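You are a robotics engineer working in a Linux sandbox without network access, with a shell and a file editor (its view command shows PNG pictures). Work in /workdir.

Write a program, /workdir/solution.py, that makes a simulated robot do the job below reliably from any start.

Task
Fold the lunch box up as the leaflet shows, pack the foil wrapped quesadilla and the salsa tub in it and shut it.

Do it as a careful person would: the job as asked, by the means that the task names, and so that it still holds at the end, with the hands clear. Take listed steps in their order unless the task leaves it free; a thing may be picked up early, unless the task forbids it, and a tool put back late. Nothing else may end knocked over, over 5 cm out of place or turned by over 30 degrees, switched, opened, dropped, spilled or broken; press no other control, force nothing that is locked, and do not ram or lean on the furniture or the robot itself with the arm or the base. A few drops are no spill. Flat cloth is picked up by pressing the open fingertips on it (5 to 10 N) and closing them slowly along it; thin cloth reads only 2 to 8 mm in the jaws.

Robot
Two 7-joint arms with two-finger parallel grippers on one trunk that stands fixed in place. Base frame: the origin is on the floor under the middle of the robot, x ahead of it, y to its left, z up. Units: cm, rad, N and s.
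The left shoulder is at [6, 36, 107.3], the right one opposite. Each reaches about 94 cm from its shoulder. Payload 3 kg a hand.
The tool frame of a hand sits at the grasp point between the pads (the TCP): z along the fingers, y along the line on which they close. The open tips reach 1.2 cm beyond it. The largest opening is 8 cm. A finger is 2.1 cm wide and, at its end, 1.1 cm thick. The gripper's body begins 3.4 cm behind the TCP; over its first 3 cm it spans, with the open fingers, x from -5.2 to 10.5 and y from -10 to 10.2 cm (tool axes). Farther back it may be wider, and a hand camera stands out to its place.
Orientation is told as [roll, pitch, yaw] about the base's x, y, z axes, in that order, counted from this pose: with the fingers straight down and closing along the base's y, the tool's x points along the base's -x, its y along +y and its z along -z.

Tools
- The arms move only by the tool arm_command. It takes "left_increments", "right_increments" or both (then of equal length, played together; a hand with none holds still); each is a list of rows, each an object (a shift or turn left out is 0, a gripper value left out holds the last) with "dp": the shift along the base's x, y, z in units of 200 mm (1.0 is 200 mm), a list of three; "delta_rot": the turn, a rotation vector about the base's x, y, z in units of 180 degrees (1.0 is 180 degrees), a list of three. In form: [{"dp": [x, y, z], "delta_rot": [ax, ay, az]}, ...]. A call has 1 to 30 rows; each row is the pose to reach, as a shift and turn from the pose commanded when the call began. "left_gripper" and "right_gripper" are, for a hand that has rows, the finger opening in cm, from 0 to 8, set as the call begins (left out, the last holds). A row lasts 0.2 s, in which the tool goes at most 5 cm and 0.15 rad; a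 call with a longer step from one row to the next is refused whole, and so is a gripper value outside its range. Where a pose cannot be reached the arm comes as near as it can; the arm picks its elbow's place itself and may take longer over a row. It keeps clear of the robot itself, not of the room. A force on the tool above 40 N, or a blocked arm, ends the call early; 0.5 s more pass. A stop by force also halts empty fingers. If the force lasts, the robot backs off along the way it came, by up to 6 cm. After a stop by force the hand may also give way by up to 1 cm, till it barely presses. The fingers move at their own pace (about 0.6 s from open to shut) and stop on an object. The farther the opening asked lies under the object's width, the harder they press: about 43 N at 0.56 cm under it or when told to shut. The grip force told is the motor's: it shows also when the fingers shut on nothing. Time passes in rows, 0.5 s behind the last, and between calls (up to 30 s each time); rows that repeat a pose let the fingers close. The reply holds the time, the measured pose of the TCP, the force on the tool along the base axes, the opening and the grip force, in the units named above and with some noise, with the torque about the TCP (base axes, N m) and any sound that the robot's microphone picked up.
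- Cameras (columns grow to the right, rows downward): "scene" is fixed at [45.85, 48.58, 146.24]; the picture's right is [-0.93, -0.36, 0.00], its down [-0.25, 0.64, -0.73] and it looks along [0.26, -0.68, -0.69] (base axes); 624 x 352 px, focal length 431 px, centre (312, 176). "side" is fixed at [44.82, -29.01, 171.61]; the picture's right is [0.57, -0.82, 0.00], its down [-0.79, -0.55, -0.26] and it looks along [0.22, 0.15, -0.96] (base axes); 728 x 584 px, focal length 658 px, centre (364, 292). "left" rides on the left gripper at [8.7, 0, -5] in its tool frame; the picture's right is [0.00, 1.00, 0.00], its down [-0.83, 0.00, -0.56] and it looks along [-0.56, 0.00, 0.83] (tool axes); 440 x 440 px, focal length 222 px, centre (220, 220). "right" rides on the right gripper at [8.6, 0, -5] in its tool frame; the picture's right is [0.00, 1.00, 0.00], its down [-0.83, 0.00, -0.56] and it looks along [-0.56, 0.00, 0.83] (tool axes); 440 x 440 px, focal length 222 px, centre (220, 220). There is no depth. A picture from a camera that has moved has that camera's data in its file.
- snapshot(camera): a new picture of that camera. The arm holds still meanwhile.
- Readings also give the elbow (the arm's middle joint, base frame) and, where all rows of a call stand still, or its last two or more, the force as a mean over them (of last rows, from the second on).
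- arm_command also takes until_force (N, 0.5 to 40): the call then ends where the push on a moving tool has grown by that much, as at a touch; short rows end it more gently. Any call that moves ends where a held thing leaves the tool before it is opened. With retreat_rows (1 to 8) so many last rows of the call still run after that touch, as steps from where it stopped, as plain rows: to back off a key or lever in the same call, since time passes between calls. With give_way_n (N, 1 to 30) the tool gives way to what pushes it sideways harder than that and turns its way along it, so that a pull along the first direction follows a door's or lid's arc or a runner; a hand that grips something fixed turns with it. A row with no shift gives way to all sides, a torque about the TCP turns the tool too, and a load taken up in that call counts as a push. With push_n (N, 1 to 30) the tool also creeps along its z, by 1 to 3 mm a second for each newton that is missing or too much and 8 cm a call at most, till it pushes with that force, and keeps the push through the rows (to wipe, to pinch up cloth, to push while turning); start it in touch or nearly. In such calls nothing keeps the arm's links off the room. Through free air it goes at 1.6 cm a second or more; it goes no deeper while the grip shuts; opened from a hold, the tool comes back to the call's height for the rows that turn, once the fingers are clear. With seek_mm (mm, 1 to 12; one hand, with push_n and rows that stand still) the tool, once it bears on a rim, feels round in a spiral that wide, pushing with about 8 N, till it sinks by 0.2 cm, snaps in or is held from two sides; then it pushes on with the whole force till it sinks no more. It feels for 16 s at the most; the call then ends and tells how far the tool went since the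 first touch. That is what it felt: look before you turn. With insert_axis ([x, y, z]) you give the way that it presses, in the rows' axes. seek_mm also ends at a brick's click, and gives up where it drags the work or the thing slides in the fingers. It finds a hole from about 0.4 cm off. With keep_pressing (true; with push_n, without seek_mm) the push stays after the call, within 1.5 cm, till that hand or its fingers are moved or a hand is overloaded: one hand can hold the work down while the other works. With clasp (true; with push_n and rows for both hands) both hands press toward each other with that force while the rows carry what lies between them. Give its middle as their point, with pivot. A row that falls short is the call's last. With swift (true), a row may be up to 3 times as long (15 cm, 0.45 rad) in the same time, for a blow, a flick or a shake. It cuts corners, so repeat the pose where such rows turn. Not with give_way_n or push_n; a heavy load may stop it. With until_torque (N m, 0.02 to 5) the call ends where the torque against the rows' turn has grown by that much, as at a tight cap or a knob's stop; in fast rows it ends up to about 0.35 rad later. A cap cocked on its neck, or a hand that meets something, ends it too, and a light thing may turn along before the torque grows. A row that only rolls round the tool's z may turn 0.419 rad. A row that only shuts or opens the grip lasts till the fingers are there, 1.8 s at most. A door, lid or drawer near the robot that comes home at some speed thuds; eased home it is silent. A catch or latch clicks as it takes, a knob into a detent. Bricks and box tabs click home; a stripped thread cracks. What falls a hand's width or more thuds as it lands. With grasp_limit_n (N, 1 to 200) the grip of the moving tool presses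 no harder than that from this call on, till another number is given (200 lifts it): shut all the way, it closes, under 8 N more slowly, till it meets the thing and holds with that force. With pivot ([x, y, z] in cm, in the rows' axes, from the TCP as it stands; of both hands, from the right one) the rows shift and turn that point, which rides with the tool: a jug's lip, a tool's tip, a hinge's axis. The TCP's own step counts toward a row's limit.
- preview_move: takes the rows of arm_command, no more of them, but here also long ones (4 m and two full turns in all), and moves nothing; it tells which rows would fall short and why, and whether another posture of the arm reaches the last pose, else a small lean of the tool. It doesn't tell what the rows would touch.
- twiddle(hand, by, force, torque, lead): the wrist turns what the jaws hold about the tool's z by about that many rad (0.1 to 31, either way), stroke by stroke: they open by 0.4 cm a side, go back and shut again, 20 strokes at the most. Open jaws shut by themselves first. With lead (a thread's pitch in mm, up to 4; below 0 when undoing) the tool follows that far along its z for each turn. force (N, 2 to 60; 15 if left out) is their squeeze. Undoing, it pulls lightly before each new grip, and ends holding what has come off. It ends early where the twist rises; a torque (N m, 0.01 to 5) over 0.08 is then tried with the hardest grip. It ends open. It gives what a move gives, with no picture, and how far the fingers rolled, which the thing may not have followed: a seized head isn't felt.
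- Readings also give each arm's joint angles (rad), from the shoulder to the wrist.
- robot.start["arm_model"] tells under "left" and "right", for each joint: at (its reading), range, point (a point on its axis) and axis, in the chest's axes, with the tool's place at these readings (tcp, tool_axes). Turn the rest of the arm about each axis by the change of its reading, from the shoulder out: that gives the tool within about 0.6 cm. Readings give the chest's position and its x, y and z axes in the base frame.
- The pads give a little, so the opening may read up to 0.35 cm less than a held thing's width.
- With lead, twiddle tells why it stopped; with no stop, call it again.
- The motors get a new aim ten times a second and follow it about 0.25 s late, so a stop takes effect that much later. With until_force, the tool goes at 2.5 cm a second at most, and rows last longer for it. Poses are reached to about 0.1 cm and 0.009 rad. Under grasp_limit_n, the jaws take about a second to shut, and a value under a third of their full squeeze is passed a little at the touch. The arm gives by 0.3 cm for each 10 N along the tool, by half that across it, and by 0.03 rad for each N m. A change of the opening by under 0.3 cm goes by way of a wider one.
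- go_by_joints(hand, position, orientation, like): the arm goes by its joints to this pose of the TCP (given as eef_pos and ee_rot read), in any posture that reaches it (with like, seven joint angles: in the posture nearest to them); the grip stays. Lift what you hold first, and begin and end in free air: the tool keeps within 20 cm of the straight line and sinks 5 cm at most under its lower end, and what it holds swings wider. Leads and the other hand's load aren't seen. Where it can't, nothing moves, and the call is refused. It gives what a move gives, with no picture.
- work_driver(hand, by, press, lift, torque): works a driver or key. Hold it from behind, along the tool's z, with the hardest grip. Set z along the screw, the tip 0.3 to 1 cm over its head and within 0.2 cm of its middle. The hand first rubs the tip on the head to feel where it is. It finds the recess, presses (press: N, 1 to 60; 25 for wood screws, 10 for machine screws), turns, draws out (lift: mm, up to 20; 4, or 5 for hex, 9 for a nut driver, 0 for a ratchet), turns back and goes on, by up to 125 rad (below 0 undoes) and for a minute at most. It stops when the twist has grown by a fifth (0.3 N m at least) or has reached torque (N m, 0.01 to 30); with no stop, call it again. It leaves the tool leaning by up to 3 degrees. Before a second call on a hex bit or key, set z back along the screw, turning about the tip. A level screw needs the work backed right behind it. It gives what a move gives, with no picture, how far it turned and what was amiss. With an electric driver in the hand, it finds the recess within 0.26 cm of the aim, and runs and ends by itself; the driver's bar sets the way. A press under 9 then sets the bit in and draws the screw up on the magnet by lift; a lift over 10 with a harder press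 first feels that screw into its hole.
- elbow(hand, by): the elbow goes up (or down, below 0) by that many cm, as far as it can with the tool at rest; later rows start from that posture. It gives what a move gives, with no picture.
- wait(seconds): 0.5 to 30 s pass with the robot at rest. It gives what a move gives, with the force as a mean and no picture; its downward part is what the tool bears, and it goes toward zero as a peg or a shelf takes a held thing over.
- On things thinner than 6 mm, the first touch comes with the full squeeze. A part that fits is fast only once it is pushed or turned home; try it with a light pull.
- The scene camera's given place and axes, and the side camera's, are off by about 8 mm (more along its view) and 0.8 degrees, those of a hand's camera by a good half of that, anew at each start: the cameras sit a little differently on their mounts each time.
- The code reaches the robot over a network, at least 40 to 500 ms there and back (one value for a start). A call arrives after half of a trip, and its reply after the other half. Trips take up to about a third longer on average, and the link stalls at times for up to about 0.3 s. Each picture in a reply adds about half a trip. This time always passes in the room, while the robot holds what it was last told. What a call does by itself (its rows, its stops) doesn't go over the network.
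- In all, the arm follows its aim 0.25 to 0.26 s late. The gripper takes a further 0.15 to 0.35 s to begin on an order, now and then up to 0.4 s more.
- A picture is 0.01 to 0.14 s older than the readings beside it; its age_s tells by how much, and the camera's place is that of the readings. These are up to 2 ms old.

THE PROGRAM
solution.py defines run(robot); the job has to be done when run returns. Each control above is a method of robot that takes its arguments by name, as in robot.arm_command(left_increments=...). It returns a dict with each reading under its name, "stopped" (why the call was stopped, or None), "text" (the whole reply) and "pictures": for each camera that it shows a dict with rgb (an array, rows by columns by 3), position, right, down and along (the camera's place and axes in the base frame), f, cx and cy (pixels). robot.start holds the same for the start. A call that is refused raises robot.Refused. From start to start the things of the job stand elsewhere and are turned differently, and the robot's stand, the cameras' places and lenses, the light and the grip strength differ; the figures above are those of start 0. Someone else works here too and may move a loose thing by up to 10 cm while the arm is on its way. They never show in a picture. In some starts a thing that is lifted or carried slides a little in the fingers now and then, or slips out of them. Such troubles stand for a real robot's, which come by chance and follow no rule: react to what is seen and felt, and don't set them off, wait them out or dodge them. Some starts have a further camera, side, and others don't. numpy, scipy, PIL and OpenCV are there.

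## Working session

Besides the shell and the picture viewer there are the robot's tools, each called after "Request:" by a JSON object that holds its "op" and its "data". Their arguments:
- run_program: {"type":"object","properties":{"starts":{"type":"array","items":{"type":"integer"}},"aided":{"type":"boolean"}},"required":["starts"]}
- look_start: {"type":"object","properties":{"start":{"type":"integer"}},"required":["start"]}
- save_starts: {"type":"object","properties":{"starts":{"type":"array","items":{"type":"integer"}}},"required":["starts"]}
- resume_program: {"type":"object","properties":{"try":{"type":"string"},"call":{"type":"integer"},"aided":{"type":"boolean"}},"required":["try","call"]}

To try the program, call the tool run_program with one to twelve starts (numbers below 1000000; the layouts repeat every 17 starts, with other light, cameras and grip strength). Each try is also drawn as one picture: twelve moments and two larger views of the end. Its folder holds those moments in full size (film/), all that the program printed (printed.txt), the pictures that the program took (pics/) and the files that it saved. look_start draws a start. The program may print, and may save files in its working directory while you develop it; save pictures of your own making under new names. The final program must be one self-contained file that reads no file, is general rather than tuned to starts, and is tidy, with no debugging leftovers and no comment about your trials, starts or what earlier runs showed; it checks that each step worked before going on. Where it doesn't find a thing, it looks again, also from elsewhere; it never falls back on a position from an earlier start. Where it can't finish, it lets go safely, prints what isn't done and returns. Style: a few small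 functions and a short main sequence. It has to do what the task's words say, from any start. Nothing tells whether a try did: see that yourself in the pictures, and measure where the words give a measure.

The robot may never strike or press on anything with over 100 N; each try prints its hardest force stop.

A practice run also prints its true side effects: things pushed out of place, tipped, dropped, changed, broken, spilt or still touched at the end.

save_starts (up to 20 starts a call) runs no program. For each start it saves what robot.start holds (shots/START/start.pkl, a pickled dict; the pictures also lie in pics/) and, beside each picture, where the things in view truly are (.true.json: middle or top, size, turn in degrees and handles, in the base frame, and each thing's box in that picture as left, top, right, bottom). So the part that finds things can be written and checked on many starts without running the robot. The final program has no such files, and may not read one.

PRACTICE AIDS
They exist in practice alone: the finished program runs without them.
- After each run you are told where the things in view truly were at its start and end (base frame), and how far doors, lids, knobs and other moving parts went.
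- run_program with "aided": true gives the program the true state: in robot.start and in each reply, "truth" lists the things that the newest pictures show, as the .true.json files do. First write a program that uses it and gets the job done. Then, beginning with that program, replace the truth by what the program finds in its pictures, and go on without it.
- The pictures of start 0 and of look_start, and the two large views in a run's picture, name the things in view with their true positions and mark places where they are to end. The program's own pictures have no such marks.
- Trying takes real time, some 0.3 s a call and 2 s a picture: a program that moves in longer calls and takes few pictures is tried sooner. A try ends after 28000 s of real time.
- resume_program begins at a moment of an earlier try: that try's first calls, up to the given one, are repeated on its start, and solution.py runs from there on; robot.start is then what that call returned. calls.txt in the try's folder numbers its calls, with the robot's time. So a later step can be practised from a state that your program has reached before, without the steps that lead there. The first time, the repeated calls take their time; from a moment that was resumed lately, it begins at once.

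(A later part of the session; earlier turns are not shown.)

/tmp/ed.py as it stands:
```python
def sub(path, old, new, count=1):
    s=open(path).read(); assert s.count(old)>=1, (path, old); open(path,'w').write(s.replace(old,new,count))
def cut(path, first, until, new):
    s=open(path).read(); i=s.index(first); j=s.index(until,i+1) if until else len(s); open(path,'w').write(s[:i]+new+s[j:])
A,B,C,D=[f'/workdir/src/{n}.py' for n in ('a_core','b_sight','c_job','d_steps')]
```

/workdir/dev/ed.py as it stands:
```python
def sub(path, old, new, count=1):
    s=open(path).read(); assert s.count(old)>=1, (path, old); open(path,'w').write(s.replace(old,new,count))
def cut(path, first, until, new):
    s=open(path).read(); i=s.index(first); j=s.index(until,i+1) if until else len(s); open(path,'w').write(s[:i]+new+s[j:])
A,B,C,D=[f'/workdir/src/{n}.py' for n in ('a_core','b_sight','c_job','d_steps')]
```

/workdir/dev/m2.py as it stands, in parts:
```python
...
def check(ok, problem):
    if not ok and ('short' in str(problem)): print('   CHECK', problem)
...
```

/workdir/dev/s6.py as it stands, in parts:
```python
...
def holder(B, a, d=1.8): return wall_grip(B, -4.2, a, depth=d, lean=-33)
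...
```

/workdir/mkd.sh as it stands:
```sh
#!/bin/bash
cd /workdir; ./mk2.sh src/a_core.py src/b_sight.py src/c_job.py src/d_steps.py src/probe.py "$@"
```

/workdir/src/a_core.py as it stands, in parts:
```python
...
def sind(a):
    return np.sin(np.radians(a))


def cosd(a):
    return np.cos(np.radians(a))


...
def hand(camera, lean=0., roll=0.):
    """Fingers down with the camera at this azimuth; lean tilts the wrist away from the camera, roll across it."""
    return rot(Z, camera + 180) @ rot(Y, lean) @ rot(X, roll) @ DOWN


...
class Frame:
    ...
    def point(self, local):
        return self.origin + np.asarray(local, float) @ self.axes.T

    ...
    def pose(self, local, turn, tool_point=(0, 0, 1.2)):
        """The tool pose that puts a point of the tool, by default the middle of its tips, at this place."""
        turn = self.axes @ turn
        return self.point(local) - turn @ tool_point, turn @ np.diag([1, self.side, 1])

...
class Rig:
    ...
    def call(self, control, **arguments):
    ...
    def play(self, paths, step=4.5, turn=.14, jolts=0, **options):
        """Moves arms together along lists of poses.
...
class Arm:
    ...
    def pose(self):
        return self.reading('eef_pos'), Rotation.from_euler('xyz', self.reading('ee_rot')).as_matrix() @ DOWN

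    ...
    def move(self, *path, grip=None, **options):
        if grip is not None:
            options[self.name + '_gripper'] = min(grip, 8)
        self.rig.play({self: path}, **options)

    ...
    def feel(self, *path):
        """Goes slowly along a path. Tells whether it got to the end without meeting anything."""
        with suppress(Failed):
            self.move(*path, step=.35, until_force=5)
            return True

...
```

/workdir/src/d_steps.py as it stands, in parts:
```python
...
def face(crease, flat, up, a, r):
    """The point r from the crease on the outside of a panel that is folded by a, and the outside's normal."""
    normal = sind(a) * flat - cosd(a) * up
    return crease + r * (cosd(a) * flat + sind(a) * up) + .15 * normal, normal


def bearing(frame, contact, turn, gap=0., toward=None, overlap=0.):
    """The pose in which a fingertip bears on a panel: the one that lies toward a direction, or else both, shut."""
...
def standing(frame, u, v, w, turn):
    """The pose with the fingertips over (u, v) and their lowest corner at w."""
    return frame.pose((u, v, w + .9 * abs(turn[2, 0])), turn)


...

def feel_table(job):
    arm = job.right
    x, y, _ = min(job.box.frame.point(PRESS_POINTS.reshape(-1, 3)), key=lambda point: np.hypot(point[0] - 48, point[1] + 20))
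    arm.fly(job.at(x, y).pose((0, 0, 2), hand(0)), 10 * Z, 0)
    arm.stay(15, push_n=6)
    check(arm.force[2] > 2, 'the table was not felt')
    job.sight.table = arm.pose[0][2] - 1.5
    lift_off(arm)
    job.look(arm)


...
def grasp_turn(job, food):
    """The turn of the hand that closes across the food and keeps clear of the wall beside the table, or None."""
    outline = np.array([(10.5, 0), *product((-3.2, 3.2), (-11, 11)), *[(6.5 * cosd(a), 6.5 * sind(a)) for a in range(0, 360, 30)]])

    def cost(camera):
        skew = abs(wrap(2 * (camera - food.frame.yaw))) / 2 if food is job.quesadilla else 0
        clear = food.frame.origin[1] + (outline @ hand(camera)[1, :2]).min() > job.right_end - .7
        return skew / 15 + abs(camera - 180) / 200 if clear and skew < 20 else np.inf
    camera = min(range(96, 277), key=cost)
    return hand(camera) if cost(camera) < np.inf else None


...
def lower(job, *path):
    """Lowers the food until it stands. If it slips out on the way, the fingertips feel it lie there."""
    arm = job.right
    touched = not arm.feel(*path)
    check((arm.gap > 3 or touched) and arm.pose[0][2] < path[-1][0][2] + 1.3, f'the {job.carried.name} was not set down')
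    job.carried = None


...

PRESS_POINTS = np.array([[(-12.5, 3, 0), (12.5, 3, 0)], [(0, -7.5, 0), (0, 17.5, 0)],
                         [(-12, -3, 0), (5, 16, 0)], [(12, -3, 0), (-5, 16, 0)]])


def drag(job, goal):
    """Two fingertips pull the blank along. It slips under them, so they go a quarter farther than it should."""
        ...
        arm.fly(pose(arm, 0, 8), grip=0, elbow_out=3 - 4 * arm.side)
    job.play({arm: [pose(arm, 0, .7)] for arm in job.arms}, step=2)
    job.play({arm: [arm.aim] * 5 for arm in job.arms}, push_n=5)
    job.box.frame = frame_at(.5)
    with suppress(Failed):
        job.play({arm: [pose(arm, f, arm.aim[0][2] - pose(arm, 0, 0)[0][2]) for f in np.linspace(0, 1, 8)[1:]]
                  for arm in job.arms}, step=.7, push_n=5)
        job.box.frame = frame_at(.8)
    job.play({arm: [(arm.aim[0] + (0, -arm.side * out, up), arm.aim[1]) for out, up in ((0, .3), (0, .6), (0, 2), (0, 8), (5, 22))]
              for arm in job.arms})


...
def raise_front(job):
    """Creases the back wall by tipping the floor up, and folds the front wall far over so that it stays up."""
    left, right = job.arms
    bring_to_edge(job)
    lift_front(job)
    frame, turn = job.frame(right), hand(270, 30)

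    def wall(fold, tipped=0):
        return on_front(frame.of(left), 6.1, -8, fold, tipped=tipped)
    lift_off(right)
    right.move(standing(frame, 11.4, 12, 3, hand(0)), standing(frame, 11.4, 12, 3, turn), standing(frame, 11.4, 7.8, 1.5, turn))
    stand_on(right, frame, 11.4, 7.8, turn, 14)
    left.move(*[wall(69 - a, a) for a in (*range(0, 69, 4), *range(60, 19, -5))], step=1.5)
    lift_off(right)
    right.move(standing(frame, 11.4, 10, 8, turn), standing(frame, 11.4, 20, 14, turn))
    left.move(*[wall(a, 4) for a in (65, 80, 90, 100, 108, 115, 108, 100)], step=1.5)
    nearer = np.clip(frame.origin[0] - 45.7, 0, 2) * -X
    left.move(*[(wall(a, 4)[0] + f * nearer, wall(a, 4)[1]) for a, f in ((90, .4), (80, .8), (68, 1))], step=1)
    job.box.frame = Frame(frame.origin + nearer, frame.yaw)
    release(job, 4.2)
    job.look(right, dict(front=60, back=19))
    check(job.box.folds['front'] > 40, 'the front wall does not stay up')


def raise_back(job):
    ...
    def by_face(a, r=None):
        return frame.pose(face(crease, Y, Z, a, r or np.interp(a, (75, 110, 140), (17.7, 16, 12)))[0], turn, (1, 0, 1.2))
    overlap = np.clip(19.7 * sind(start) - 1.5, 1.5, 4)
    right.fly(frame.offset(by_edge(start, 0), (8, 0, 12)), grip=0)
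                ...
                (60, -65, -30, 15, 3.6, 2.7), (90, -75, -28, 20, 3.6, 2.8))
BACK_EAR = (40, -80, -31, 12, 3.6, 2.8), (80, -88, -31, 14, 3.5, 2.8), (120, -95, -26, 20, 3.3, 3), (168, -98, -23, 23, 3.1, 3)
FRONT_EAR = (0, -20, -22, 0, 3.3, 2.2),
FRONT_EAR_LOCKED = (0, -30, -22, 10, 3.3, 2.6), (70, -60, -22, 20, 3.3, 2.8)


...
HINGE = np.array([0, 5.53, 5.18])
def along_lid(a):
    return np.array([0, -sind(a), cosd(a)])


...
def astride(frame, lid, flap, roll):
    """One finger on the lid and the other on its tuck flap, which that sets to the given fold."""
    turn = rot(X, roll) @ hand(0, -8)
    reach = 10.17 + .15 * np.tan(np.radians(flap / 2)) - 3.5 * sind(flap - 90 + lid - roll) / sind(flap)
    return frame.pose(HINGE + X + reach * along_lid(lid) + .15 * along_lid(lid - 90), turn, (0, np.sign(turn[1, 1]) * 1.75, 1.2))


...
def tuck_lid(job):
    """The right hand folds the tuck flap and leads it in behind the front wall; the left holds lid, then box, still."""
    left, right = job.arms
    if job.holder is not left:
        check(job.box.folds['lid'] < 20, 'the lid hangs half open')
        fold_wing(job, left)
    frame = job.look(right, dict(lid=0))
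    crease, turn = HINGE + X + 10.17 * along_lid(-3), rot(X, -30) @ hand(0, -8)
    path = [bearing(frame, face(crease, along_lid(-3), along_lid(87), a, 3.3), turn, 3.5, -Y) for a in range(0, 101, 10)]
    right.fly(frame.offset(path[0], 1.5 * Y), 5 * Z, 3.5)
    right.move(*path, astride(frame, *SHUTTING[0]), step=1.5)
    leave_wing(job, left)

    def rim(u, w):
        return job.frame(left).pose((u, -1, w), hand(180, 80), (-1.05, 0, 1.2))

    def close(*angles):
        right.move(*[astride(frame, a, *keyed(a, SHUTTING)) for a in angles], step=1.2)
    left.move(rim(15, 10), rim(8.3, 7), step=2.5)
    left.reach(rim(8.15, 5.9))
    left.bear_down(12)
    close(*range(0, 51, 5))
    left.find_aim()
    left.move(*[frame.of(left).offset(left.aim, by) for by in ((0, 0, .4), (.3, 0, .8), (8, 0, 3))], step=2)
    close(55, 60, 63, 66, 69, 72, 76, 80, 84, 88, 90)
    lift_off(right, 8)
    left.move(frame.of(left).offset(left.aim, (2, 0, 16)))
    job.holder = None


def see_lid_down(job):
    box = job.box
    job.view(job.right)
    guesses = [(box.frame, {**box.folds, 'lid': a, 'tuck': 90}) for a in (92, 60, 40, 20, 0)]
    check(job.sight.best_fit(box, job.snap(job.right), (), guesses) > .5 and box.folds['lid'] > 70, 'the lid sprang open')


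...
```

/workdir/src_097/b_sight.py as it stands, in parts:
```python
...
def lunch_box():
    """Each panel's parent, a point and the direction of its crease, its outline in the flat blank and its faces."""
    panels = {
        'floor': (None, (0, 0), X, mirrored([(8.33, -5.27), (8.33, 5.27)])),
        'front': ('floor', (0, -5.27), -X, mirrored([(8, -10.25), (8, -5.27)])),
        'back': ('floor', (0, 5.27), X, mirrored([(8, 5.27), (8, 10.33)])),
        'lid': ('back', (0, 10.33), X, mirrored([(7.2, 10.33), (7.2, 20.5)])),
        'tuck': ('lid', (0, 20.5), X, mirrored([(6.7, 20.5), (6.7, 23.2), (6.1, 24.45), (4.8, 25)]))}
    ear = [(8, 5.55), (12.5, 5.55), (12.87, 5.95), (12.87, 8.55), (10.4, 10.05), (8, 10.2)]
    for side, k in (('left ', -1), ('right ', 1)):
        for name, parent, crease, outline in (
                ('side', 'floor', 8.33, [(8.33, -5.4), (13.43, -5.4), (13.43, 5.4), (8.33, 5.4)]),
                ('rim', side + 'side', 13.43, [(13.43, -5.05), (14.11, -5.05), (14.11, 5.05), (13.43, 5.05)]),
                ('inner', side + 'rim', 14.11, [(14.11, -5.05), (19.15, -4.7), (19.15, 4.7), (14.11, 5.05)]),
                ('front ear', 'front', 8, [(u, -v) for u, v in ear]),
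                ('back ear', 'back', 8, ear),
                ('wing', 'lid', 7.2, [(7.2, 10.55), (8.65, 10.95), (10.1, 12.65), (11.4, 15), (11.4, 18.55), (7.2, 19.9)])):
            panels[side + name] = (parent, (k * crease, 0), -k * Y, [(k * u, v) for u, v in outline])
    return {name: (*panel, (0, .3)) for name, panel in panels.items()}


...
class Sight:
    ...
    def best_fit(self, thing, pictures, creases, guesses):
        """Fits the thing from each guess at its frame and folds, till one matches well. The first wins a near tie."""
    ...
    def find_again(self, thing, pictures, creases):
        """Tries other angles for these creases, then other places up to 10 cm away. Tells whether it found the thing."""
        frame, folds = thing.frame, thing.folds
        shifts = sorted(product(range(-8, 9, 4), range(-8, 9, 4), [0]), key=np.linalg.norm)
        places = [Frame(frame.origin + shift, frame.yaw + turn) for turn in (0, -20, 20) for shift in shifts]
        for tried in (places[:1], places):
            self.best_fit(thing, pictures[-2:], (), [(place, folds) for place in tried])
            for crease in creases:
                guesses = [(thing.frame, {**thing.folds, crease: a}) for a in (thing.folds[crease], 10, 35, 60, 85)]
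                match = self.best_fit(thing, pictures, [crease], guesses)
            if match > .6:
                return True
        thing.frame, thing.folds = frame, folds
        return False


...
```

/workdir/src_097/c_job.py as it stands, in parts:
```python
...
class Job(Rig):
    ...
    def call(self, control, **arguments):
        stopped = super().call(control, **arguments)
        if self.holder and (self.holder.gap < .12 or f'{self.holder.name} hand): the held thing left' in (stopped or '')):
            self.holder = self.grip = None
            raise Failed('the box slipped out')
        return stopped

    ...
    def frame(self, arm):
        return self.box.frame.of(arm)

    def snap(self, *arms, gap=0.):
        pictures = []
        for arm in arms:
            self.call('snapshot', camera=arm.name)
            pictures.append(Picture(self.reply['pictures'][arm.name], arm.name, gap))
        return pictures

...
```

```bash
cd /workdir; cat > /tmp/e9.py <<'EOF'
exec(open('/workdir/dev/ed.py').read())
sub(B, '''    for side, k in (('left ', -1), ('right ', 1)):
''', '''    wing = [(7.2, 10.55), (8.65, 10.95), (10.1, 12.65), (11.4, 15), (11.4, 18.55), (7.2, 19.9)]
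    for side, k in (('left ', -1), ('right ', 1)):
''')
sub(B, "('wing', 'lid', 7.2, [(7.2, 10.55), (8.65, 10.95), (10.1, 12.65), (11.4, 15), (11.4, 18.55), (7.2, 19.9)])):", "('wing', 'lid', 7.2, wing)):")
sub(B, "Tries other angles for these creases, then other places up to 10 cm away. Tells whether it found the thing.", "Tries other angles for these creases, then other places nearby. Tells whether it found the thing.")
sub(C, '''        stopped = super().call(control, **arguments)
        if self.holder and (self.holder.gap < .12 or f'{self.holder.name} hand): the held thing left' in (stopped or '')):
''', '''        stopped, holder = super().call(control, **arguments), self.holder
        if holder and (holder.gap < .12 or f'{holder.name} hand): the held thing left' in (stopped or '')):
''')
sub(D, '''    arm = job.right
    x, y, _ = min(job.box.frame.point(PRESS_POINTS.reshape(-1, 3)), key=lambda point: np.hypot(point[0] - 48, point[1] + 20))
''', '''    """Touches the blank at a handy place, which gives the table's height."""
    arm, points = job.right, job.box.frame.point(PRESS_POINTS.reshape(-1, 3))
    x, y, _ = min(points, key=lambda point: np.hypot(point[0] - 48, point[1] + 20))
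''')
pp = '''PRESS_POINTS = np.array([[(-12.5, 3, 0), (12.5, 3, 0)], [(0, -7.5, 0), (0, 17.5, 0)],
                         [(-12, -3, 0), (5, 16, 0)], [(12, -3, 0), (-5, 16, 0)]])


'''
sub(D, pp, '')
sub(D, "def feel_table(job):", "# Pairs of places on the flat blank for two fingertips.\n" + pp + "def feel_table(job):")
sub(D, '''    outline = np.array([(10.5, 0), *product((-3.2, 3.2), (-11, 11)), *[(6.5 * cosd(a), 6.5 * sind(a)) for a in range(0, 360, 30)]])
''', '''    wrist = [(6.5 * cosd(a), 6.5 * sind(a)) for a in range(0, 360, 30)]
    outline = np.array([(10.5, 0), *product((-3.2, 3.2), (-11, 11)), *wrist])
''')
sub(D, '''    touched = not arm.feel(*path)
    check((arm.gap > 3 or touched) and arm.pose[0][2] < path[-1][0][2] + 1.3, f'the {job.carried.name} was not set down')
''', '''    touched = not arm.feel(*path)
    low = arm.pose[0][2] < path[-1][0][2] + 1.3
    check(low and (touched or arm.gap > 3), f'the {job.carried.name} was not set down')
''')
sub(D, '''    job.play({arm: [(arm.aim[0] + (0, -arm.side * out, up), arm.aim[1]) for out, up in ((0, .3), (0, .6), (0, 2), (0, 8), (5, 22))]
              for arm in job.arms})
''', '''    away = (0, .3), (0, .6), (0, 2), (0, 8), (5, 22)
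    job.play({arm: [(arm.aim[0] + (0, -arm.side * out, up), arm.aim[1]) for out, up in away] for arm in job.arms})
''')
sub(D, '''    right.move(standing(frame, 11.4, 12, 3, hand(0)), standing(frame, 11.4, 12, 3, turn), standing(frame, 11.4, 7.8, 1.5, turn))
''', '''    right.move(*[standing(frame, 11.4, *place) for place in ((12, 3, hand(0)), (12, 3, turn), (7.8, 1.5, turn))])
''')
sub(D, '''        return frame.pose(face(crease, Y, Z, a, r or np.interp(a, (75, 110, 140), (17.7, 16, 12)))[0], turn, (1, 0, 1.2))
''', '''        r = r or np.interp(a, (75, 110, 140), (17.7, 16, 12))
        return frame.pose(face(crease, Y, Z, a, r)[0], turn, (1, 0, 1.2))
''')
sub(D, '''BACK_EAR = (40, -80, -31, 12, 3.6, 2.8), (80, -88, -31, 14, 3.5, 2.8), (120, -95, -26, 20, 3.3, 3), (168, -98, -23, 23, 3.1, 3)
FRONT_EAR = (0, -20, -22, 0, 3.3, 2.2),
FRONT_EAR_LOCKED = (0, -30, -22, 10, 3.3, 2.6), (70, -60, -22, 20, 3.3, 2.8)
''', '''BACK_EAR = ((40, -80, -31, 12, 3.6, 2.8), (80, -88, -31, 14, 3.5, 2.8), (120, -95, -26, 20, 3.3, 3),
            (168, -98, -23, 23, 3.1, 3))
FRONT_EAR = ((0, -20, -22, 0, 3.3, 2.2),)
FRONT_EAR_LOCKED = ((0, -30, -22, 10, 3.3, 2.6), (70, -60, -22, 20, 3.3, 2.8))
''')
sub(D, '''    return frame.pose(HINGE + X + reach * along_lid(lid) + .15 * along_lid(lid - 90), turn, (0, np.sign(turn[1, 1]) * 1.75, 1.2))
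''', '''    place = HINGE + X + reach * along_lid(lid) + .15 * along_lid(lid - 90)
    return frame.pose(place, turn, (0, np.sign(turn[1, 1]) * 1.75, 1.2))
''')
sub(D, '''    path = [bearing(frame, face(crease, along_lid(-3), along_lid(87), a, 3.3), turn, 3.5, -Y) for a in range(0, 101, 10)]
''', '''    contacts = [face(crease, along_lid(-3), along_lid(87), a, 3.3) for a in range(0, 101, 10)]
    path = [bearing(frame, contact, turn, 3.5, -Y) for contact in contacts]
''')
sub(D, '''    check(job.sight.best_fit(box, job.snap(job.right), (), guesses) > .5 and box.folds['lid'] > 70, 'the lid sprang open')
''', '''    match = job.sight.best_fit(box, job.snap(job.right), (), guesses)
    check(match > .5 and box.folds['lid'] > 70, 'the lid sprang open')
''')
EOF
python3 /tmp/e9.py; awk 'length>120{print FILENAME":"FNR": "$0}' src/[abcd]_*.py; python3 dev/m2.py 3 0 15 | grep -v "^    " | tr '\n' ';' | cut -c1-700; ./mkd.sh; rm -rf src_098; cp -r src src_098
```

```text
3 0 get_bearings 24 calls 32 s;3 1 set_aside 17 calls 18 s;3 2 set_aside 18 calls 17 s;3 3 raise_front 61 calls 99 s;3 4 raise_back 24 calls 36 s;3 5 fold_right_ears 48 calls 72 s;3 6 crease_right_flap 15 calls 23 s;3 7 fold_left_ears 24 calls 33 s;3 8 lock_right_side 30 calls 44 s;3 9 crease_left_flap 46 calls 75 s;3 10 lock_left_side 20 calls 30 s;3 11 place_box 17 calls 21 s;3 12 pack 20 calls 27 s;3 13 pack 20 calls 26 s;3 14 fold_wings 23 calls 36 s;3 15 shut_lid 29 calls 44 s;right end -53 total 436 633;
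```

```bash
cd /workdir; ls; wc -l src/*.py solution.py; cat mkd.sh mk2.sh; diff -rq src src_098 | head; ls runs | tail -5
```

```text
__pycache__
dev
lg.sh
mk.sh
mk2.sh
mkd.sh
ov.sh
pics
res.sh
runs
shots
solution.py
src
src_086
src_089
src_090
src_091
src_092
src_094
src_097
src_098
st.sh
start0
   270 src/a_core.py
   259 src/b_sight.py
   100 src/c_job.py
   753 src/d_steps.py
   113 src/probe.py
     5 src/x1.py
     9 src/x2.py
  1495 solution.py
  3004 total
#!/bin/bash
cd /workdir; ./mk2.sh src/a_core.py src/b_sight.py src/c_job.py src/d_steps.py src/probe.py "$@"
#!/bin/bash
cd /workdir; cat "$@" > solution.py; python3 -m py_compile solution.py
097_start55
097_start56
097_start58
097_start66
097_start67
```

Request:
{"op": "run_program", "data": {"starts": [58,44,66,41,68,71,74,76,79,80,81,82], "aided": true}}

```text
start 58: the program ran to its end; ended at 715 s after 429 calls; force stops 0; side effects: none; picture: runs/098_start58/film.png
truly, at the start (base frame, cm): lunch box middle [38.1, -20.1, 74.1], turned -79.0 degrees; foil wrapped quesadilla middle [51.6, -40.3, 74.8], turned -141.0 degrees; lunch box inside top [38.5, -20.0, 74.3], turned -79.0 degrees; salsa tub middle [36.2, -51.5, 75.0], turned -162.0 degrees; lunch box left back ear middle [43.7, -8.5, 74.1], turned to 0.0 degrees (shut 90.0, open 0.0); lunch box left inner wall middle [34.9, -3.8, 74.1], turned to 0.0 degrees (shut 90.0, open 0.0); lunch box left wall top middle [35.4, -6.6, 74.1], turned to 0.0 degrees (shut 90.0, open 0.0); lunch box left outer wall middle [36.0, -9.4, 74.1], turned to -0.0 degrees (shut 90.0, open 0.0); lunch box left lid wing middle [51.6, -8.2, 74.1], turned to 0.0 degrees (shut 90.0, open 0.0); lunch box left front ear middle [28.6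, -11.5, 74.1], turned to -0.0 degrees (shut 90.0, open 0.0); lunch box right inner wall middle [41.4, -36.4, 74.1], turned to 0.0 degrees (shut 90.0, open 0.0); lunch box back wall middle [45.8, -18.6, 74.1], turned to -0.0 degrees (shut 90.0, open 0.0); lunch box right wall top middle [40.8, -33.6, 74.1], turned to 0.0 degrees (shut 90.0, open 0.0); lunch box right front ear middle [32.6, -31.7, 74.1], turned to -0.0 degrees (shut 90.0, open 0.0); lunch box lid middle [53.3, -17.1, 74.1], turned to -0.0 degrees (shut 90.0, open 0.0); lunch box right outer wall middle [40.3, -30.8, 74.1], turned to -0.0 degrees (shut 90.0, open 0.0)
truly, at the end (base frame, cm): lunch box middle [49.4, -5.1, 74.1], turned -88.0 degrees; foil wrapped quesadilla middle [49.5, -7.4, 75.1], turned -176.0 degrees; lunch box inside top [49.8, -5.1, 74.3], turned -88.0 degrees; salsa tub middle [48.3, -3.1, 75.3], turned -87.0 degrees; lunch box right wall top middle [49.8, -13.1, 79.3], turned to 90.2 degrees (shut 90.0, open 0.0); lunch box right outer wall middle [49.8, -13.4, 76.7], turned to 89.4 degrees (shut 90.0, open 0.0); lunch box right lid wing middle [50.0, -11.9, 77.2], turned to 103.2 degrees (shut 90.0, open 0.0); lunch box right inner wall middle [49.7, -12.7, 76.7], turned to 89.0 degrees (shut 90.0, open 0.0); lunch box right back ear middle [52.8, -13.0, 76.6], turned to 89.4 degrees (shut 90.0, open 0.0); lunch box left wall top middle [49.1, 2.9, 79.2], turned to 92.1 degrees (shut 90.0, open 0.0); lunch box right front ear middle [46.7, -13.2, 76.7], turned to 89.4 degrees (shut 90.0, open 0.0); lunch box lid middle [49.7, -5.1, 79.0], turned to 93.9 degrees (shut 90.0, open 0.0); lunch box left outer wall middle [49.1, 3.3, 76.7], turned to 89.4 degrees (shut 90.0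, open 0.0); lunch box left front ear middle [46.0, 2.8, 76.7], turned to 89.4 degrees (shut 90.0, open 0.0); lunch box left lid wing middle [49.4, 1.7, 77.2], turned to 103.3 degrees (shut 90.0, open 0.0); lunch box left inner wall middle [49.1, 2.5, 76.7], turned to 87.1 degrees (shut 90.0, open 0.0)
truly, parts that move: lunch box left back ear turns from 90 (shut) to 0 (open) degrees: 0 at the start, -3.7 to 160.8 on the way, 89.4 at the end; lunch box left inner wall turns from 90 (shut) to 0 (open) degrees: 0 at the start, 0 to 109.7 on the way, 87.1 at the end; lunch box left wall top turns from 90 (shut) to 0 (open) degrees: 0 at the start, -0.2 to 98.2 on the way, 92.1 at the end; lunch box left outer wall turns from 90 (shut) to 0 (open) degrees: -0 at the start, -0 to 90.5 on the way, 89.4 at the end; lunch box left lid wing turns from 90 (shut) to 0 (open) degrees: 0 at the start, 0 to 172 on the way, 103.3 at the end; lunch box left front ear turns from 90 (shut) to 0 (open) degrees: -0 at the start, -0 to 165.3 on the way, 89.4 at the end; lunch box right inner wall turns from 90 (shut) to 0 (open) degrees: 0 at the start, 0 to 112.2 on the way, 89 at the end; lunch box back wall turns from 90 (shut) to 0 (open) degrees: -0 at the start, -0 to 138.2 on the way, 88.7 at the end
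The lunch box is folded, packed and shut.

start 44: the program ran to its end; ended at 852 s after 508 calls; force stops 0; side effects: none; picture: runs/098_start44/film.png
truly, at the start (base frame, cm): lunch box middle [53.8, -22.2, 74.1], turned -13.0 degrees; foil wrapped quesadilla middle [48.8, -44.0, 74.8], turned -19.0 degrees; lunch box inside top [53.9, -21.9, 74.3], turned -13.0 degrees; salsa tub middle [38.9, -34.1, 75.0], turned 96.0 degrees; lunch box left lid wing middle [48.6, -5.0, 74.1], turned to 0.0 degrees (shut 90.0, open 0.0); lunch box tuck flap middle [59.0, -0.1, 74.1], turned to -0.0 degrees (shut 90.0, open 0.0); lunch box lid middle [57.4, -7.2, 74.1], turned to -0.0 degrees (shut 90.0, open 0.0); lunch box left back ear middle [45.6, -12.4, 74.1], turned to 0.0 degrees (shut 90.0, open 0.0); lunch box back wall middle [55.6, -14.6, 74.1], turned to -0.0 degrees (shut 90.0, open 0.0); lunch box right lid wing middle [66.2, -9.2, 74.1], turned to 0.0 degrees (shut 90.0, open 0.0); lunch box left outer wall middle [43.2, -19.7, 74.1], turned to -0.0 degrees (shut 90.0, open 0.0); lunch box left wall top middle [40.4, -19.1, 74.1], turned to 0.0 degrees (shut 90.0, open 0.0); lunch box left inner wall middle [37.6, -18.4, 74.1], turned to 0.0 degrees (shut 90.0, open 0.0); lunch box right back ear middle [65.6, -17.1, 74.1], turned to 0.0 degrees (shut 90.0, open 0.0); green lid middle [51.8, 26.2, 75.2], turned 90.0 degrees; lunch box left front ear middle [42.1, -27.3, 74.1], turned to -0.0 degrees (shut 90.0, open 0.0)
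truly, at the end (base frame, cm): lunch box middle [48.9, -5.2, 74.1], turned -88.0 degrees; foil wrapped quesadilla middle [48.8, -7.3, 75.1], turned 3.0 degrees; lunch box inside top [49.3, -5.2, 74.3], turned -88.0 degrees; salsa tub middle [47.6, -2.7, 75.3], turned 101.0 degrees; lunch box right wall top middle [49.1, -13.2, 79.3], turned to 90.3 degrees (shut 90.0, open 0.0); lunch box right outer wall middle [49.1, -13.6, 76.7], turned to 89.4 degrees (shut 90.0, open 0.0); lunch box right lid wing middle [49.1, -12.0, 77.2], turned to 103.2 degrees (shut 90.0, open 0.0); lunch box right inner wall middle [49.1, -12.8, 76.7], turned to 88.9 degrees (shut 90.0, open 0.0); lunch box right back ear middle [52.0, -13.1, 76.5], turned to 89.4 degrees (shut 90.0, open 0.0); lunch box left wall top middle [48.6, 2.8, 79.2], turned to 91.5 degrees (shut 90.0, open 0.0); lunch box right front ear middle [46.0, -13.3, 76.7], turned to 89.4 degrees (shut 90.0, open 0.0); lunch box lid middle [49.0, -5.2, 79.0], turned to 92.2 degrees (shut 90.0, open 0.0); lunch box left outer wall middle [48.6, 3.2, 76.7], turned to 89.4 degrees (shut 90.0, open 0.0); lunch box left front ear middle [45.5, 2.7, 76.7], turned to 89.4 degrees (shut 90.0, open 0.0); lunch box left lid wing middle [48.8, 1.6, 77.2], turned to 103.3 degrees (shut 90.0, open 0.0); lunch box left inner wall middle [48.7, 2.4, 76.7], turned to 87.7 degrees (shut 90.0, open 0.0)
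truly, parts that move: lunch box left lid wing turns from 90 (shut) to 0 (open) degrees: 0 at the start, 0 to 172 on the way, 103.3 at the end; lunch box tuck flap turns from 90 (shut) to 0 (open) degrees: -0 at the start, -0 to 117.5 on the way, 87 at the end; lunch box lid turns from 90 (shut) to 0 (open) degrees: -0 at the start, -0.3 to 92.3 on the way, 92.2 at the end; lunch box left back ear turns from 90 (shut) to 0 (open) degrees: 0 at the start, -3 to 159 on the way, 89.4 at the end; lunch box back wall turns from 90 (shut) to 0 (open) degrees: -0 at the start, -0 to 137.7 on the way, 90.4 at the end; lunch box right lid wing turns from 90 (shut) to 0 (open) degrees: 0 at the start, 0 to 172 on the way, 103.2 at the end; lunch box left outer wall turns from 90 (shut) to 0 (open) degrees: -0 at the start, -0.1 to 90.5 on the way, 89.4 at the end; lunch box left wall top turns from 90 (shut) to 0 (open) degrees: 0 at the start, -0.2 to 95 on the way, 91.5 at the end
The lunch box is folded, packed and shut.

start 66: the program ran to its end; ended at 760 s after 468 calls; force stops 0; side effects: none; picture: runs/098_start66/film.png
truly, at the start (base frame, cm): lunch box middle [61.4, -16.3, 74.1], turned 15.0 degrees; foil wrapped quesadilla middle [46.3, -39.7, 74.8], turned 166.0 degrees; lunch box inside top [61.3, -15.9, 74.3], turned 15.0 degrees; salsa tub middle [57.3, -42.5, 75.0], turned 18.0 degrees; lunch box right lid wing middle [66.1, 1.1, 74.1], turned to 0.0 degrees (shut 90.0, open 0.0); lunch box lid middle [57.4, -1.4, 74.1], turned to -0.0 degrees (shut 90.0, open 0.0); lunch box right back ear middle [69.3, -6.2, 74.1], turned to 0.0 degrees (shut 90.0, open 0.0); lunch box tuck flap middle [55.5, 5.7, 74.1], turned to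 -0.0 degrees (shut 90.0, open 0.0); lunch box back wall middle [59.4, -8.7, 74.1], turned to -0.0 degrees (shut 90.0, open 0.0); red lid middle [65.6, 16.2, 75.2], turned 90.0 degrees; green lid middle [56.8, 16.2, 75.2], turned 90.0 degrees; lunch box right outer wall middle [71.9, -13.4, 74.1], turned to -0.0 degrees (shut 90.0, open 0.0); lunch box left lid wing middle [48.6, -3.6, 74.1], turned to 0.0 degrees (shut 90.0, open 0.0); lunch box right wall top middle [74.7, -12.7, 74.1], turned to 0.0 degrees (shut 90.0, open 0.0); lunch box right inner wall middle [77.4, -11.9, 74.1], turned to 0.0 degrees (shut 90.0, open 0.0); lunch box left back ear middle [49.5, -11.6, 74.1], turned to 0.0 degrees (shut 90.0, open 0.0)
truly, at the end (base frame, cm): lunch box middle [49.4, -5.1, 74.1], turned -89.0 degrees; foil wrapped quesadilla middle [49.5, -7.5, 75.1], turned -178.0 degrees; lunch box inside top [49.8, -5.1, 74.3], turned -89.0 degrees; salsa tub middle [48.7, -2.7, 75.3], turned 21.0 degrees; lunch box right wall top middle [49.6, -13.2, 79.3], turned to 89.6 degrees (shut 90.0, open 0.0); lunch box right outer wall middle [49.6, -13.5, 76.7], turned to 89.4 degrees (shut 90.0, open 0.0); lunch box right lid wing middle [49.8, -11.9, 77.2], turned to 103.2 degrees (shut 90.0, open 0.0); lunch box left wall top middle [49.2, 2.9, 79.2], turned to 92.2 degrees (shut 90.0, open 0.0); lunch box right back ear middle [52.6, -13.1, 76.6], turned to 89.4 degrees (shut 90.0, open 0.0); lunch box right inner wall middle [49.6, -12.8, 76.8], turned to 89.6 degrees (shut 90.0, open 0.0); lunch box right front ear middle [46.5, -13.2, 76.7], turned to 89.4 degrees (shut 90.0, open 0.0); lunch box lid middle [49.7, -5.1, 79.0], turned to 94.0 degrees (shut 90.0, open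 0.0); white lid middle [48.0, 16.2, 75.2], turned 90.0 degrees; lunch box left outer wall middle [49.2, 3.2, 76.7], turned to 89.4 degrees (shut 90.0, open 0.0); lunch box left front ear middle [46.1, 2.8, 76.7], turned to 89.4 degrees (shut 90.0, open 0.0); lunch box left lid wing middle [49.5, 1.6, 77.2], turned to 103.2 degrees (shut 90.0, open 0.0)
truly, parts that move: lunch box right lid wing turns from 90 (shut) to 0 (open) degrees: 0 at the start, 0 to 172 on the way, 103.2 at the end; lunch box lid turns from 90 (shut) to 0 (open) degrees: -0 at the start, -0.8 to 94 on the way, 94 at the end; lunch box right back ear turns from 90 (shut) to 0 (open) degrees: 0 at the start, -1.1 to 150.2 on the way, 89.4 at the end; lunch box tuck flap turns from 90 (shut) to 0 (open) degrees: -0 at the start, -0 to 117.5 on the way, 85 at the end; lunch box back wall turns from 90 (shut) to 0 (open) degrees: -0 at the start, -0 to 137.8 on the way, 88.6 at the end; lunch box right outer wall turns from 90 (shut) to 0 (open) degrees: -0 at the start, -0 to 90.5 on the way, 89.4 at the end; lunch box left lid wing turns from 90 (shut) to 0 (open) degrees: 0 at the start, 0 to 172 on the way, 103.2 at the end; lunch box right wall top turns from 90 (shut) to 0 (open) degrees: 0 at the start, 0 to 91.5 on the way, 89.6 at the end
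The lunch box is folded, packed and shut.

start 41: the program ran to its end; ended at 905 s after 455 calls; force stops 0; side effects: none; picture: runs/098_start41/film.png
truly, at the start (base frame, cm): lunch box middle [38.1, -20.1, 74.1], turned -79.0 degrees; foil wrapped quesadilla middle [51.6, -40.3, 74.8], turned -141.0 degrees; lunch box inside top [38.5, -20.0, 74.3], turned -79.0 degrees; salsa tub middle [36.2, -51.5, 75.0], turned -162.0 degrees; lunch box leaflet middle [75.2, -2.0, 87.3], turned -74.0 degrees; lunch box right inner wall middle [41.4, -36.4, 74.1], turned to 0.0 degrees (shut 90.0, open 0.0); lunch box right wall top middle [40.8, -33.6, 74.1], turned to 0.0 degrees (shut 90.0, open 0.0); lunch box right outer wall middle [40.3, -30.8, 74.1], turned to -0.0 degrees (shut 90.0, open 0.0); lunch box right front ear middle [32.6, -31.7, 74.1], turned to -0.0 degrees (shut 90.0, open 0.0); lunch box left lid wing middle [51.6, -8.2, 74.1], turned to 0.0 degrees (shut 90.0, open 0.0); lunch box right back ear middle [47.7, -28.7, 74.1], turned to 0.0 degrees (shut 90.0, open 0.0); lunch box tuck flap middle [60.4, -15.7, 74.1], turned to -0.0 degrees (shut 90.0, open 0.0); lunch box lid middle [53.3, -17.1, 74.1], turned to -0.0 degrees (shut 90.0, open 0.0); lunch box left back ear middle [43.7, -8.5, 74.1], turned to 0.0 degrees (shut 90.0, open 0.0); lunch box front wall middle [30.5, -21.6, 74.1], turned to 0.0 degrees (shut 90.0, open 0.0); lunch box right lid wing middle [55.1, -25.9, 74.1], turned to 0.0 degrees (shut 90.0, open 0.0)
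truly, at the end (base frame, cm): lunch box middle [49.5, -5.4, 74.1], turned -87.0 degrees; foil wrapped quesadilla middle [49.7, -7.6, 75.1], turned -175.0 degrees; lunch box inside top [49.9, -5.3, 74.3], turned -87.0 degrees; salsa tub middle [48.7, -2.8, 75.3], turned -86.0 degrees; lunch box right wall top middle [50.0, -13.4, 79.3], turned to 90.5 degrees (shut 90.0, open 0.0); lunch box right outer wall middle [50.0, -13.7, 76.7], turned to 89.4 degrees (shut 90.0, open 0.0); lunch box right lid wing middle [50.2, -12.1, 77.2], turned to 103.3 degrees (shut 90.0, open 0.0); lunch box left wall top middle [49.0, 2.7, 79.2], turned to 92.5 degrees (shut 90.0, open 0.0); lunch box right inner wall middle [49.9, -13.0, 76.7], turned to 88.7 degrees (shut 90.0, open 0.0); lunch box right back ear middle [53.0, -13.2, 76.6], turned to 89.4 degrees (shut 90.0, open 0.0); lunch box right front ear middle [46.8, -13.5, 76.7], turned to 89.4 degrees (shut 90.0, open 0.0); lunch box lid middle [49.8, -5.3, 79.0], turned to 94.6 degrees (shut 90.0, open 0.0); lunch box left outer wall middle [49.0, 3.0, 76.7], turned to 89.4 degrees (shut 90.0, open 0.0); lunch box left front ear middle [45.9, 2.5, 76.7], turned to 89.4 degrees (shut 90.0, open 0.0); lunch box left lid wing middle [49.4, 1.4, 77.2], turned to 103.3 degrees (shut 90.0, open 0.0); lunch box left inner wall middle [49.1, 2.3, 76.7], turned to 86.7 degrees (shut 90.0, open 0.0)
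truly, parts that move: lunch box right inner wall turns from 90 (shut) to 0 (open) degrees: 0 at the start, 0 to 111.8 on the way, 88.7 at the end; lunch box right wall top turns from 90 (shut) to 0 (open) degrees: 0 at the start, 0 to 92.2 on the way, 90.5 at the end; lunch box right outer wall turns from 90 (shut) to 0 (open) degrees: -0 at the start, -0 to 90.5 on the way, 89.4 at the end; lunch box right front ear turns from 90 (shut) to 0 (open) degrees: -0 at the start, -0 to 168 on the way, 89.4 at the end; lunch box left lid wing turns from 90 (shut) to 0 (open) degrees: 0 at the start, 0 to 172 on the way, 103.3 at the end; lunch box right back ear turns from 90 (shut) to 0 (open) degrees: 0 at the start, -1.1 to 153.7 on the way, 89.4 at the end; lunch box tuck flap turns from 90 (shut) to 0 (open) degrees: -0 at the start, -0 to 115.1 on the way, 84.4 at the end; lunch box lid turns from 90 (shut) to 0 (open) degrees: -0 at the start, -0.1 to 94.6 on the way, 94.6 at the end
The lunch box is folded, packed and shut.

start 68: the program ran to its end; ended at 760 s after 463 calls; force stops 0; side effects: none; picture: runs/098_start68/film.png
truly, at the start (base frame, cm): lunch box middle [60.2, -11.8, 74.1], turned -30.0 degrees; foil wrapped quesadilla middle [49.3, -31.8, 74.8], turned 155.0 degrees; lunch box inside top [60.4, -11.5, 74.3], turned -30.0 degrees; salsa tub middle [67.8, -35.3, 75.0], turned -77.0 degrees; lunch box left back ear middle [55.1, 0.0, 74.1], turned to 0.0 degrees (shut 90.0, open 0.0); lunch box left wall top middle [48.2, -4.9, 74.1], turned to 0.0 degrees (shut 90.0, open 0.0); lunch box left inner wall middle [45.8, -3.5, 74.1], turned to 0.0 degrees (shut 90.0, open 0.0); lunch box left outer wall middle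 [50.7, -6.4, 74.1], turned to -0.0 degrees (shut 90.0, open 0.0); lunch box left lid wing middle [60.2, 6.2, 74.1], turned to 0.0 degrees (shut 90.0, open 0.0); lunch box back wall middle [64.1, -5.1, 74.1], turned to -0.0 degrees (shut 90.0, open 0.0); lunch box lid middle [67.9, 1.5, 74.1], turned to -0.0 degrees (shut 90.0, open 0.0); lunch box left front ear middle [47.4, -13.3, 74.1], turned to -0.0 degrees (shut 90.0, open 0.0); lunch box tuck flap middle [71.6, 7.8, 74.1], turned to -0.0 degrees (shut 90.0, open 0.0); lunch box front wall middle [56.3, -18.5, 74.1], turned to 0.0 degrees (shut 90.0, open 0.0); lunch box right front ear middle [65.2, -23.6, 74.1], turned to -0.0 degrees (shut 90.0, open 0.0); white lid middle [48.0, 26.2, 75.2], turned 90.0 degrees
truly, at the end (base frame, cm): lunch box middle [49.1, -5.4, 74.1], turned -87.0 degrees; foil wrapped quesadilla middle [49.3, -7.7, 75.1], turned -175.0 degrees; lunch box inside top [49.5, -5.3, 74.3], turned -87.0 degrees; salsa tub middle [47.8, -2.9, 75.3], turned -75.0 degrees; lunch box right wall top middle [49.6, -13.4, 79.2], turned to 91.0 degrees (shut 90.0, open 0.0); lunch box right outer wall middle [49.6, -13.7, 76.7], turned to 89.4 degrees (shut 90.0, open 0.0); lunch box right lid wing middle [49.6, -12.1, 77.2], turned to 103.2 degrees (shut 90.0, open 0.0); lunch box right inner wall middle [49.5, -13.0, 76.7], turned to 88.2 degrees (shut 90.0, open 0.0); lunch box left wall top middle [48.7, 2.7, 79.2], turned to 92.3 degrees (shut 90.0, open 0.0); lunch box right back ear middle [52.5, -13.2, 76.5], turned to 89.4 degrees (shut 90.0, open 0.0); lunch box right front ear middle [46.4, -13.5, 76.7], turned to 89.4 degrees (shut 90.0, open 0.0); lunch box lid middle [49.3, -5.4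, 79.0], turned to 92.0 degrees (shut 90.0, open 0.0); lunch box left outer wall middle [48.7, 3.0, 76.7], turned to 89.4 degrees (shut 90.0, open 0.0); lunch box left front ear middle [45.6, 2.5, 76.7], turned to 89.4 degrees (shut 90.0, open 0.0); lunch box left lid wing middle [48.9, 1.4, 77.2], turned to 103.3 degrees (shut 90.0, open 0.0); lunch box left inner wall middle [48.8, 2.3, 76.7], turned to 86.9 degrees (shut 90.0, open 0.0)
truly, parts that move: lunch box left back ear turns from 90 (shut) to 0 (open) degrees: 0 at the start, -2.6 to 159.7 on the way, 89.4 at the end; lunch box left wall top turns from 90 (shut) to 0 (open) degrees: 0 at the start, -0.3 to 98.3 on the way, 92.3 at the end; lunch box left inner wall turns from 90 (shut) to 0 (open) degrees: 0 at the start, 0 to 110.2 on the way, 86.9 at the end; lunch box left outer wall turns from 90 (shut) to 0 (open) degrees: -0 at the start, -0.3 to 90.5 on the way, 89.4 at the end; lunch box left lid wing turns from 90 (shut) to 0 (open) degrees: 0 at the start, 0 to 172 on the way, 103.3 at the end; lunch box back wall turns from 90 (shut) to 0 (open) degrees: -0 at the start, -0.1 to 137.5 on the way, 90.6 at the end; lunch box lid turns from 90 (shut) to 0 (open) degrees: -0 at the start, -0.4 to 92 on the way, 92 at the end; lunch box left front ear turns from 90 (shut) to 0 (open) degrees: -0 at the start, -0.3 to 168.5 on the way, 89.4 at the end
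The lunch box is folded, packed and shut.

start 71: the program ran to its end; ended at 781 s after 460 calls; force stops 0; side effects: none; picture: runs/098_start71/film.png
truly, at the start (base frame, cm): lunch box middle [56.2, -9.9, 74.1], turned -32.0 degrees; foil wrapped quesadilla middle [47.5, -27.1, 74.8], turned -76.0 degrees; lunch box inside top [56.4, -9.5, 74.3], turned -32.0 degrees; salsa tub middle [55.1, -38.1, 75.0], turned 59.0 degrees; lunch box left back ear middle [51.6, 2.1, 74.1], turned to 0.0 degrees (shut 90.0, open 0.0); lunch box back wall middle [60.4, -3.2, 74.1], turned to -0.0 degrees (shut 90.0, open 0.0); lunch box left outer wall middle [47.0, -4.0, 74.1], turned to -0.0 degrees (shut 90.0, open 0.0); lunch box left lid wing middle [56.9, 8.1, 74.1], turned to 0.0 degrees (shut 90.0, open 0.0); lunch box lid middle [64.4, 3.2, 74.1], turned to -0.0 degrees (shut 90.0, open 0.0); lunch box left wall top middle [44.5, -2.5, 74.1], turned to 0.0 degrees (shut 90.0, open 0.0); lunch box left inner wall middle [42.2, -1.0, 74.1], turned to 0.0 degrees (shut 90.0, open 0.0); lunch box left front ear middle [43.4, -10.9, 74.1], turned to -0.0 degrees (shut 90.0, open 0.0); lunch box front wall middle [52.1, -16.4, 74.1], turned to 0.0 degrees (shut 90.0, open 0.0); lunch box right back ear middle [69.0, -8.9, 74.1], turned to 0.0 degrees (shut 90.0, open 0.0); lunch box tuck flap middle [68.3, 9.4, 74.1], turned to -0.0 degrees (shut 90.0, open 0.0); lunch box right lid wing middle [72.1, -1.5, 74.1], turned to 0.0 degrees (shut 90.0, open 0.0)
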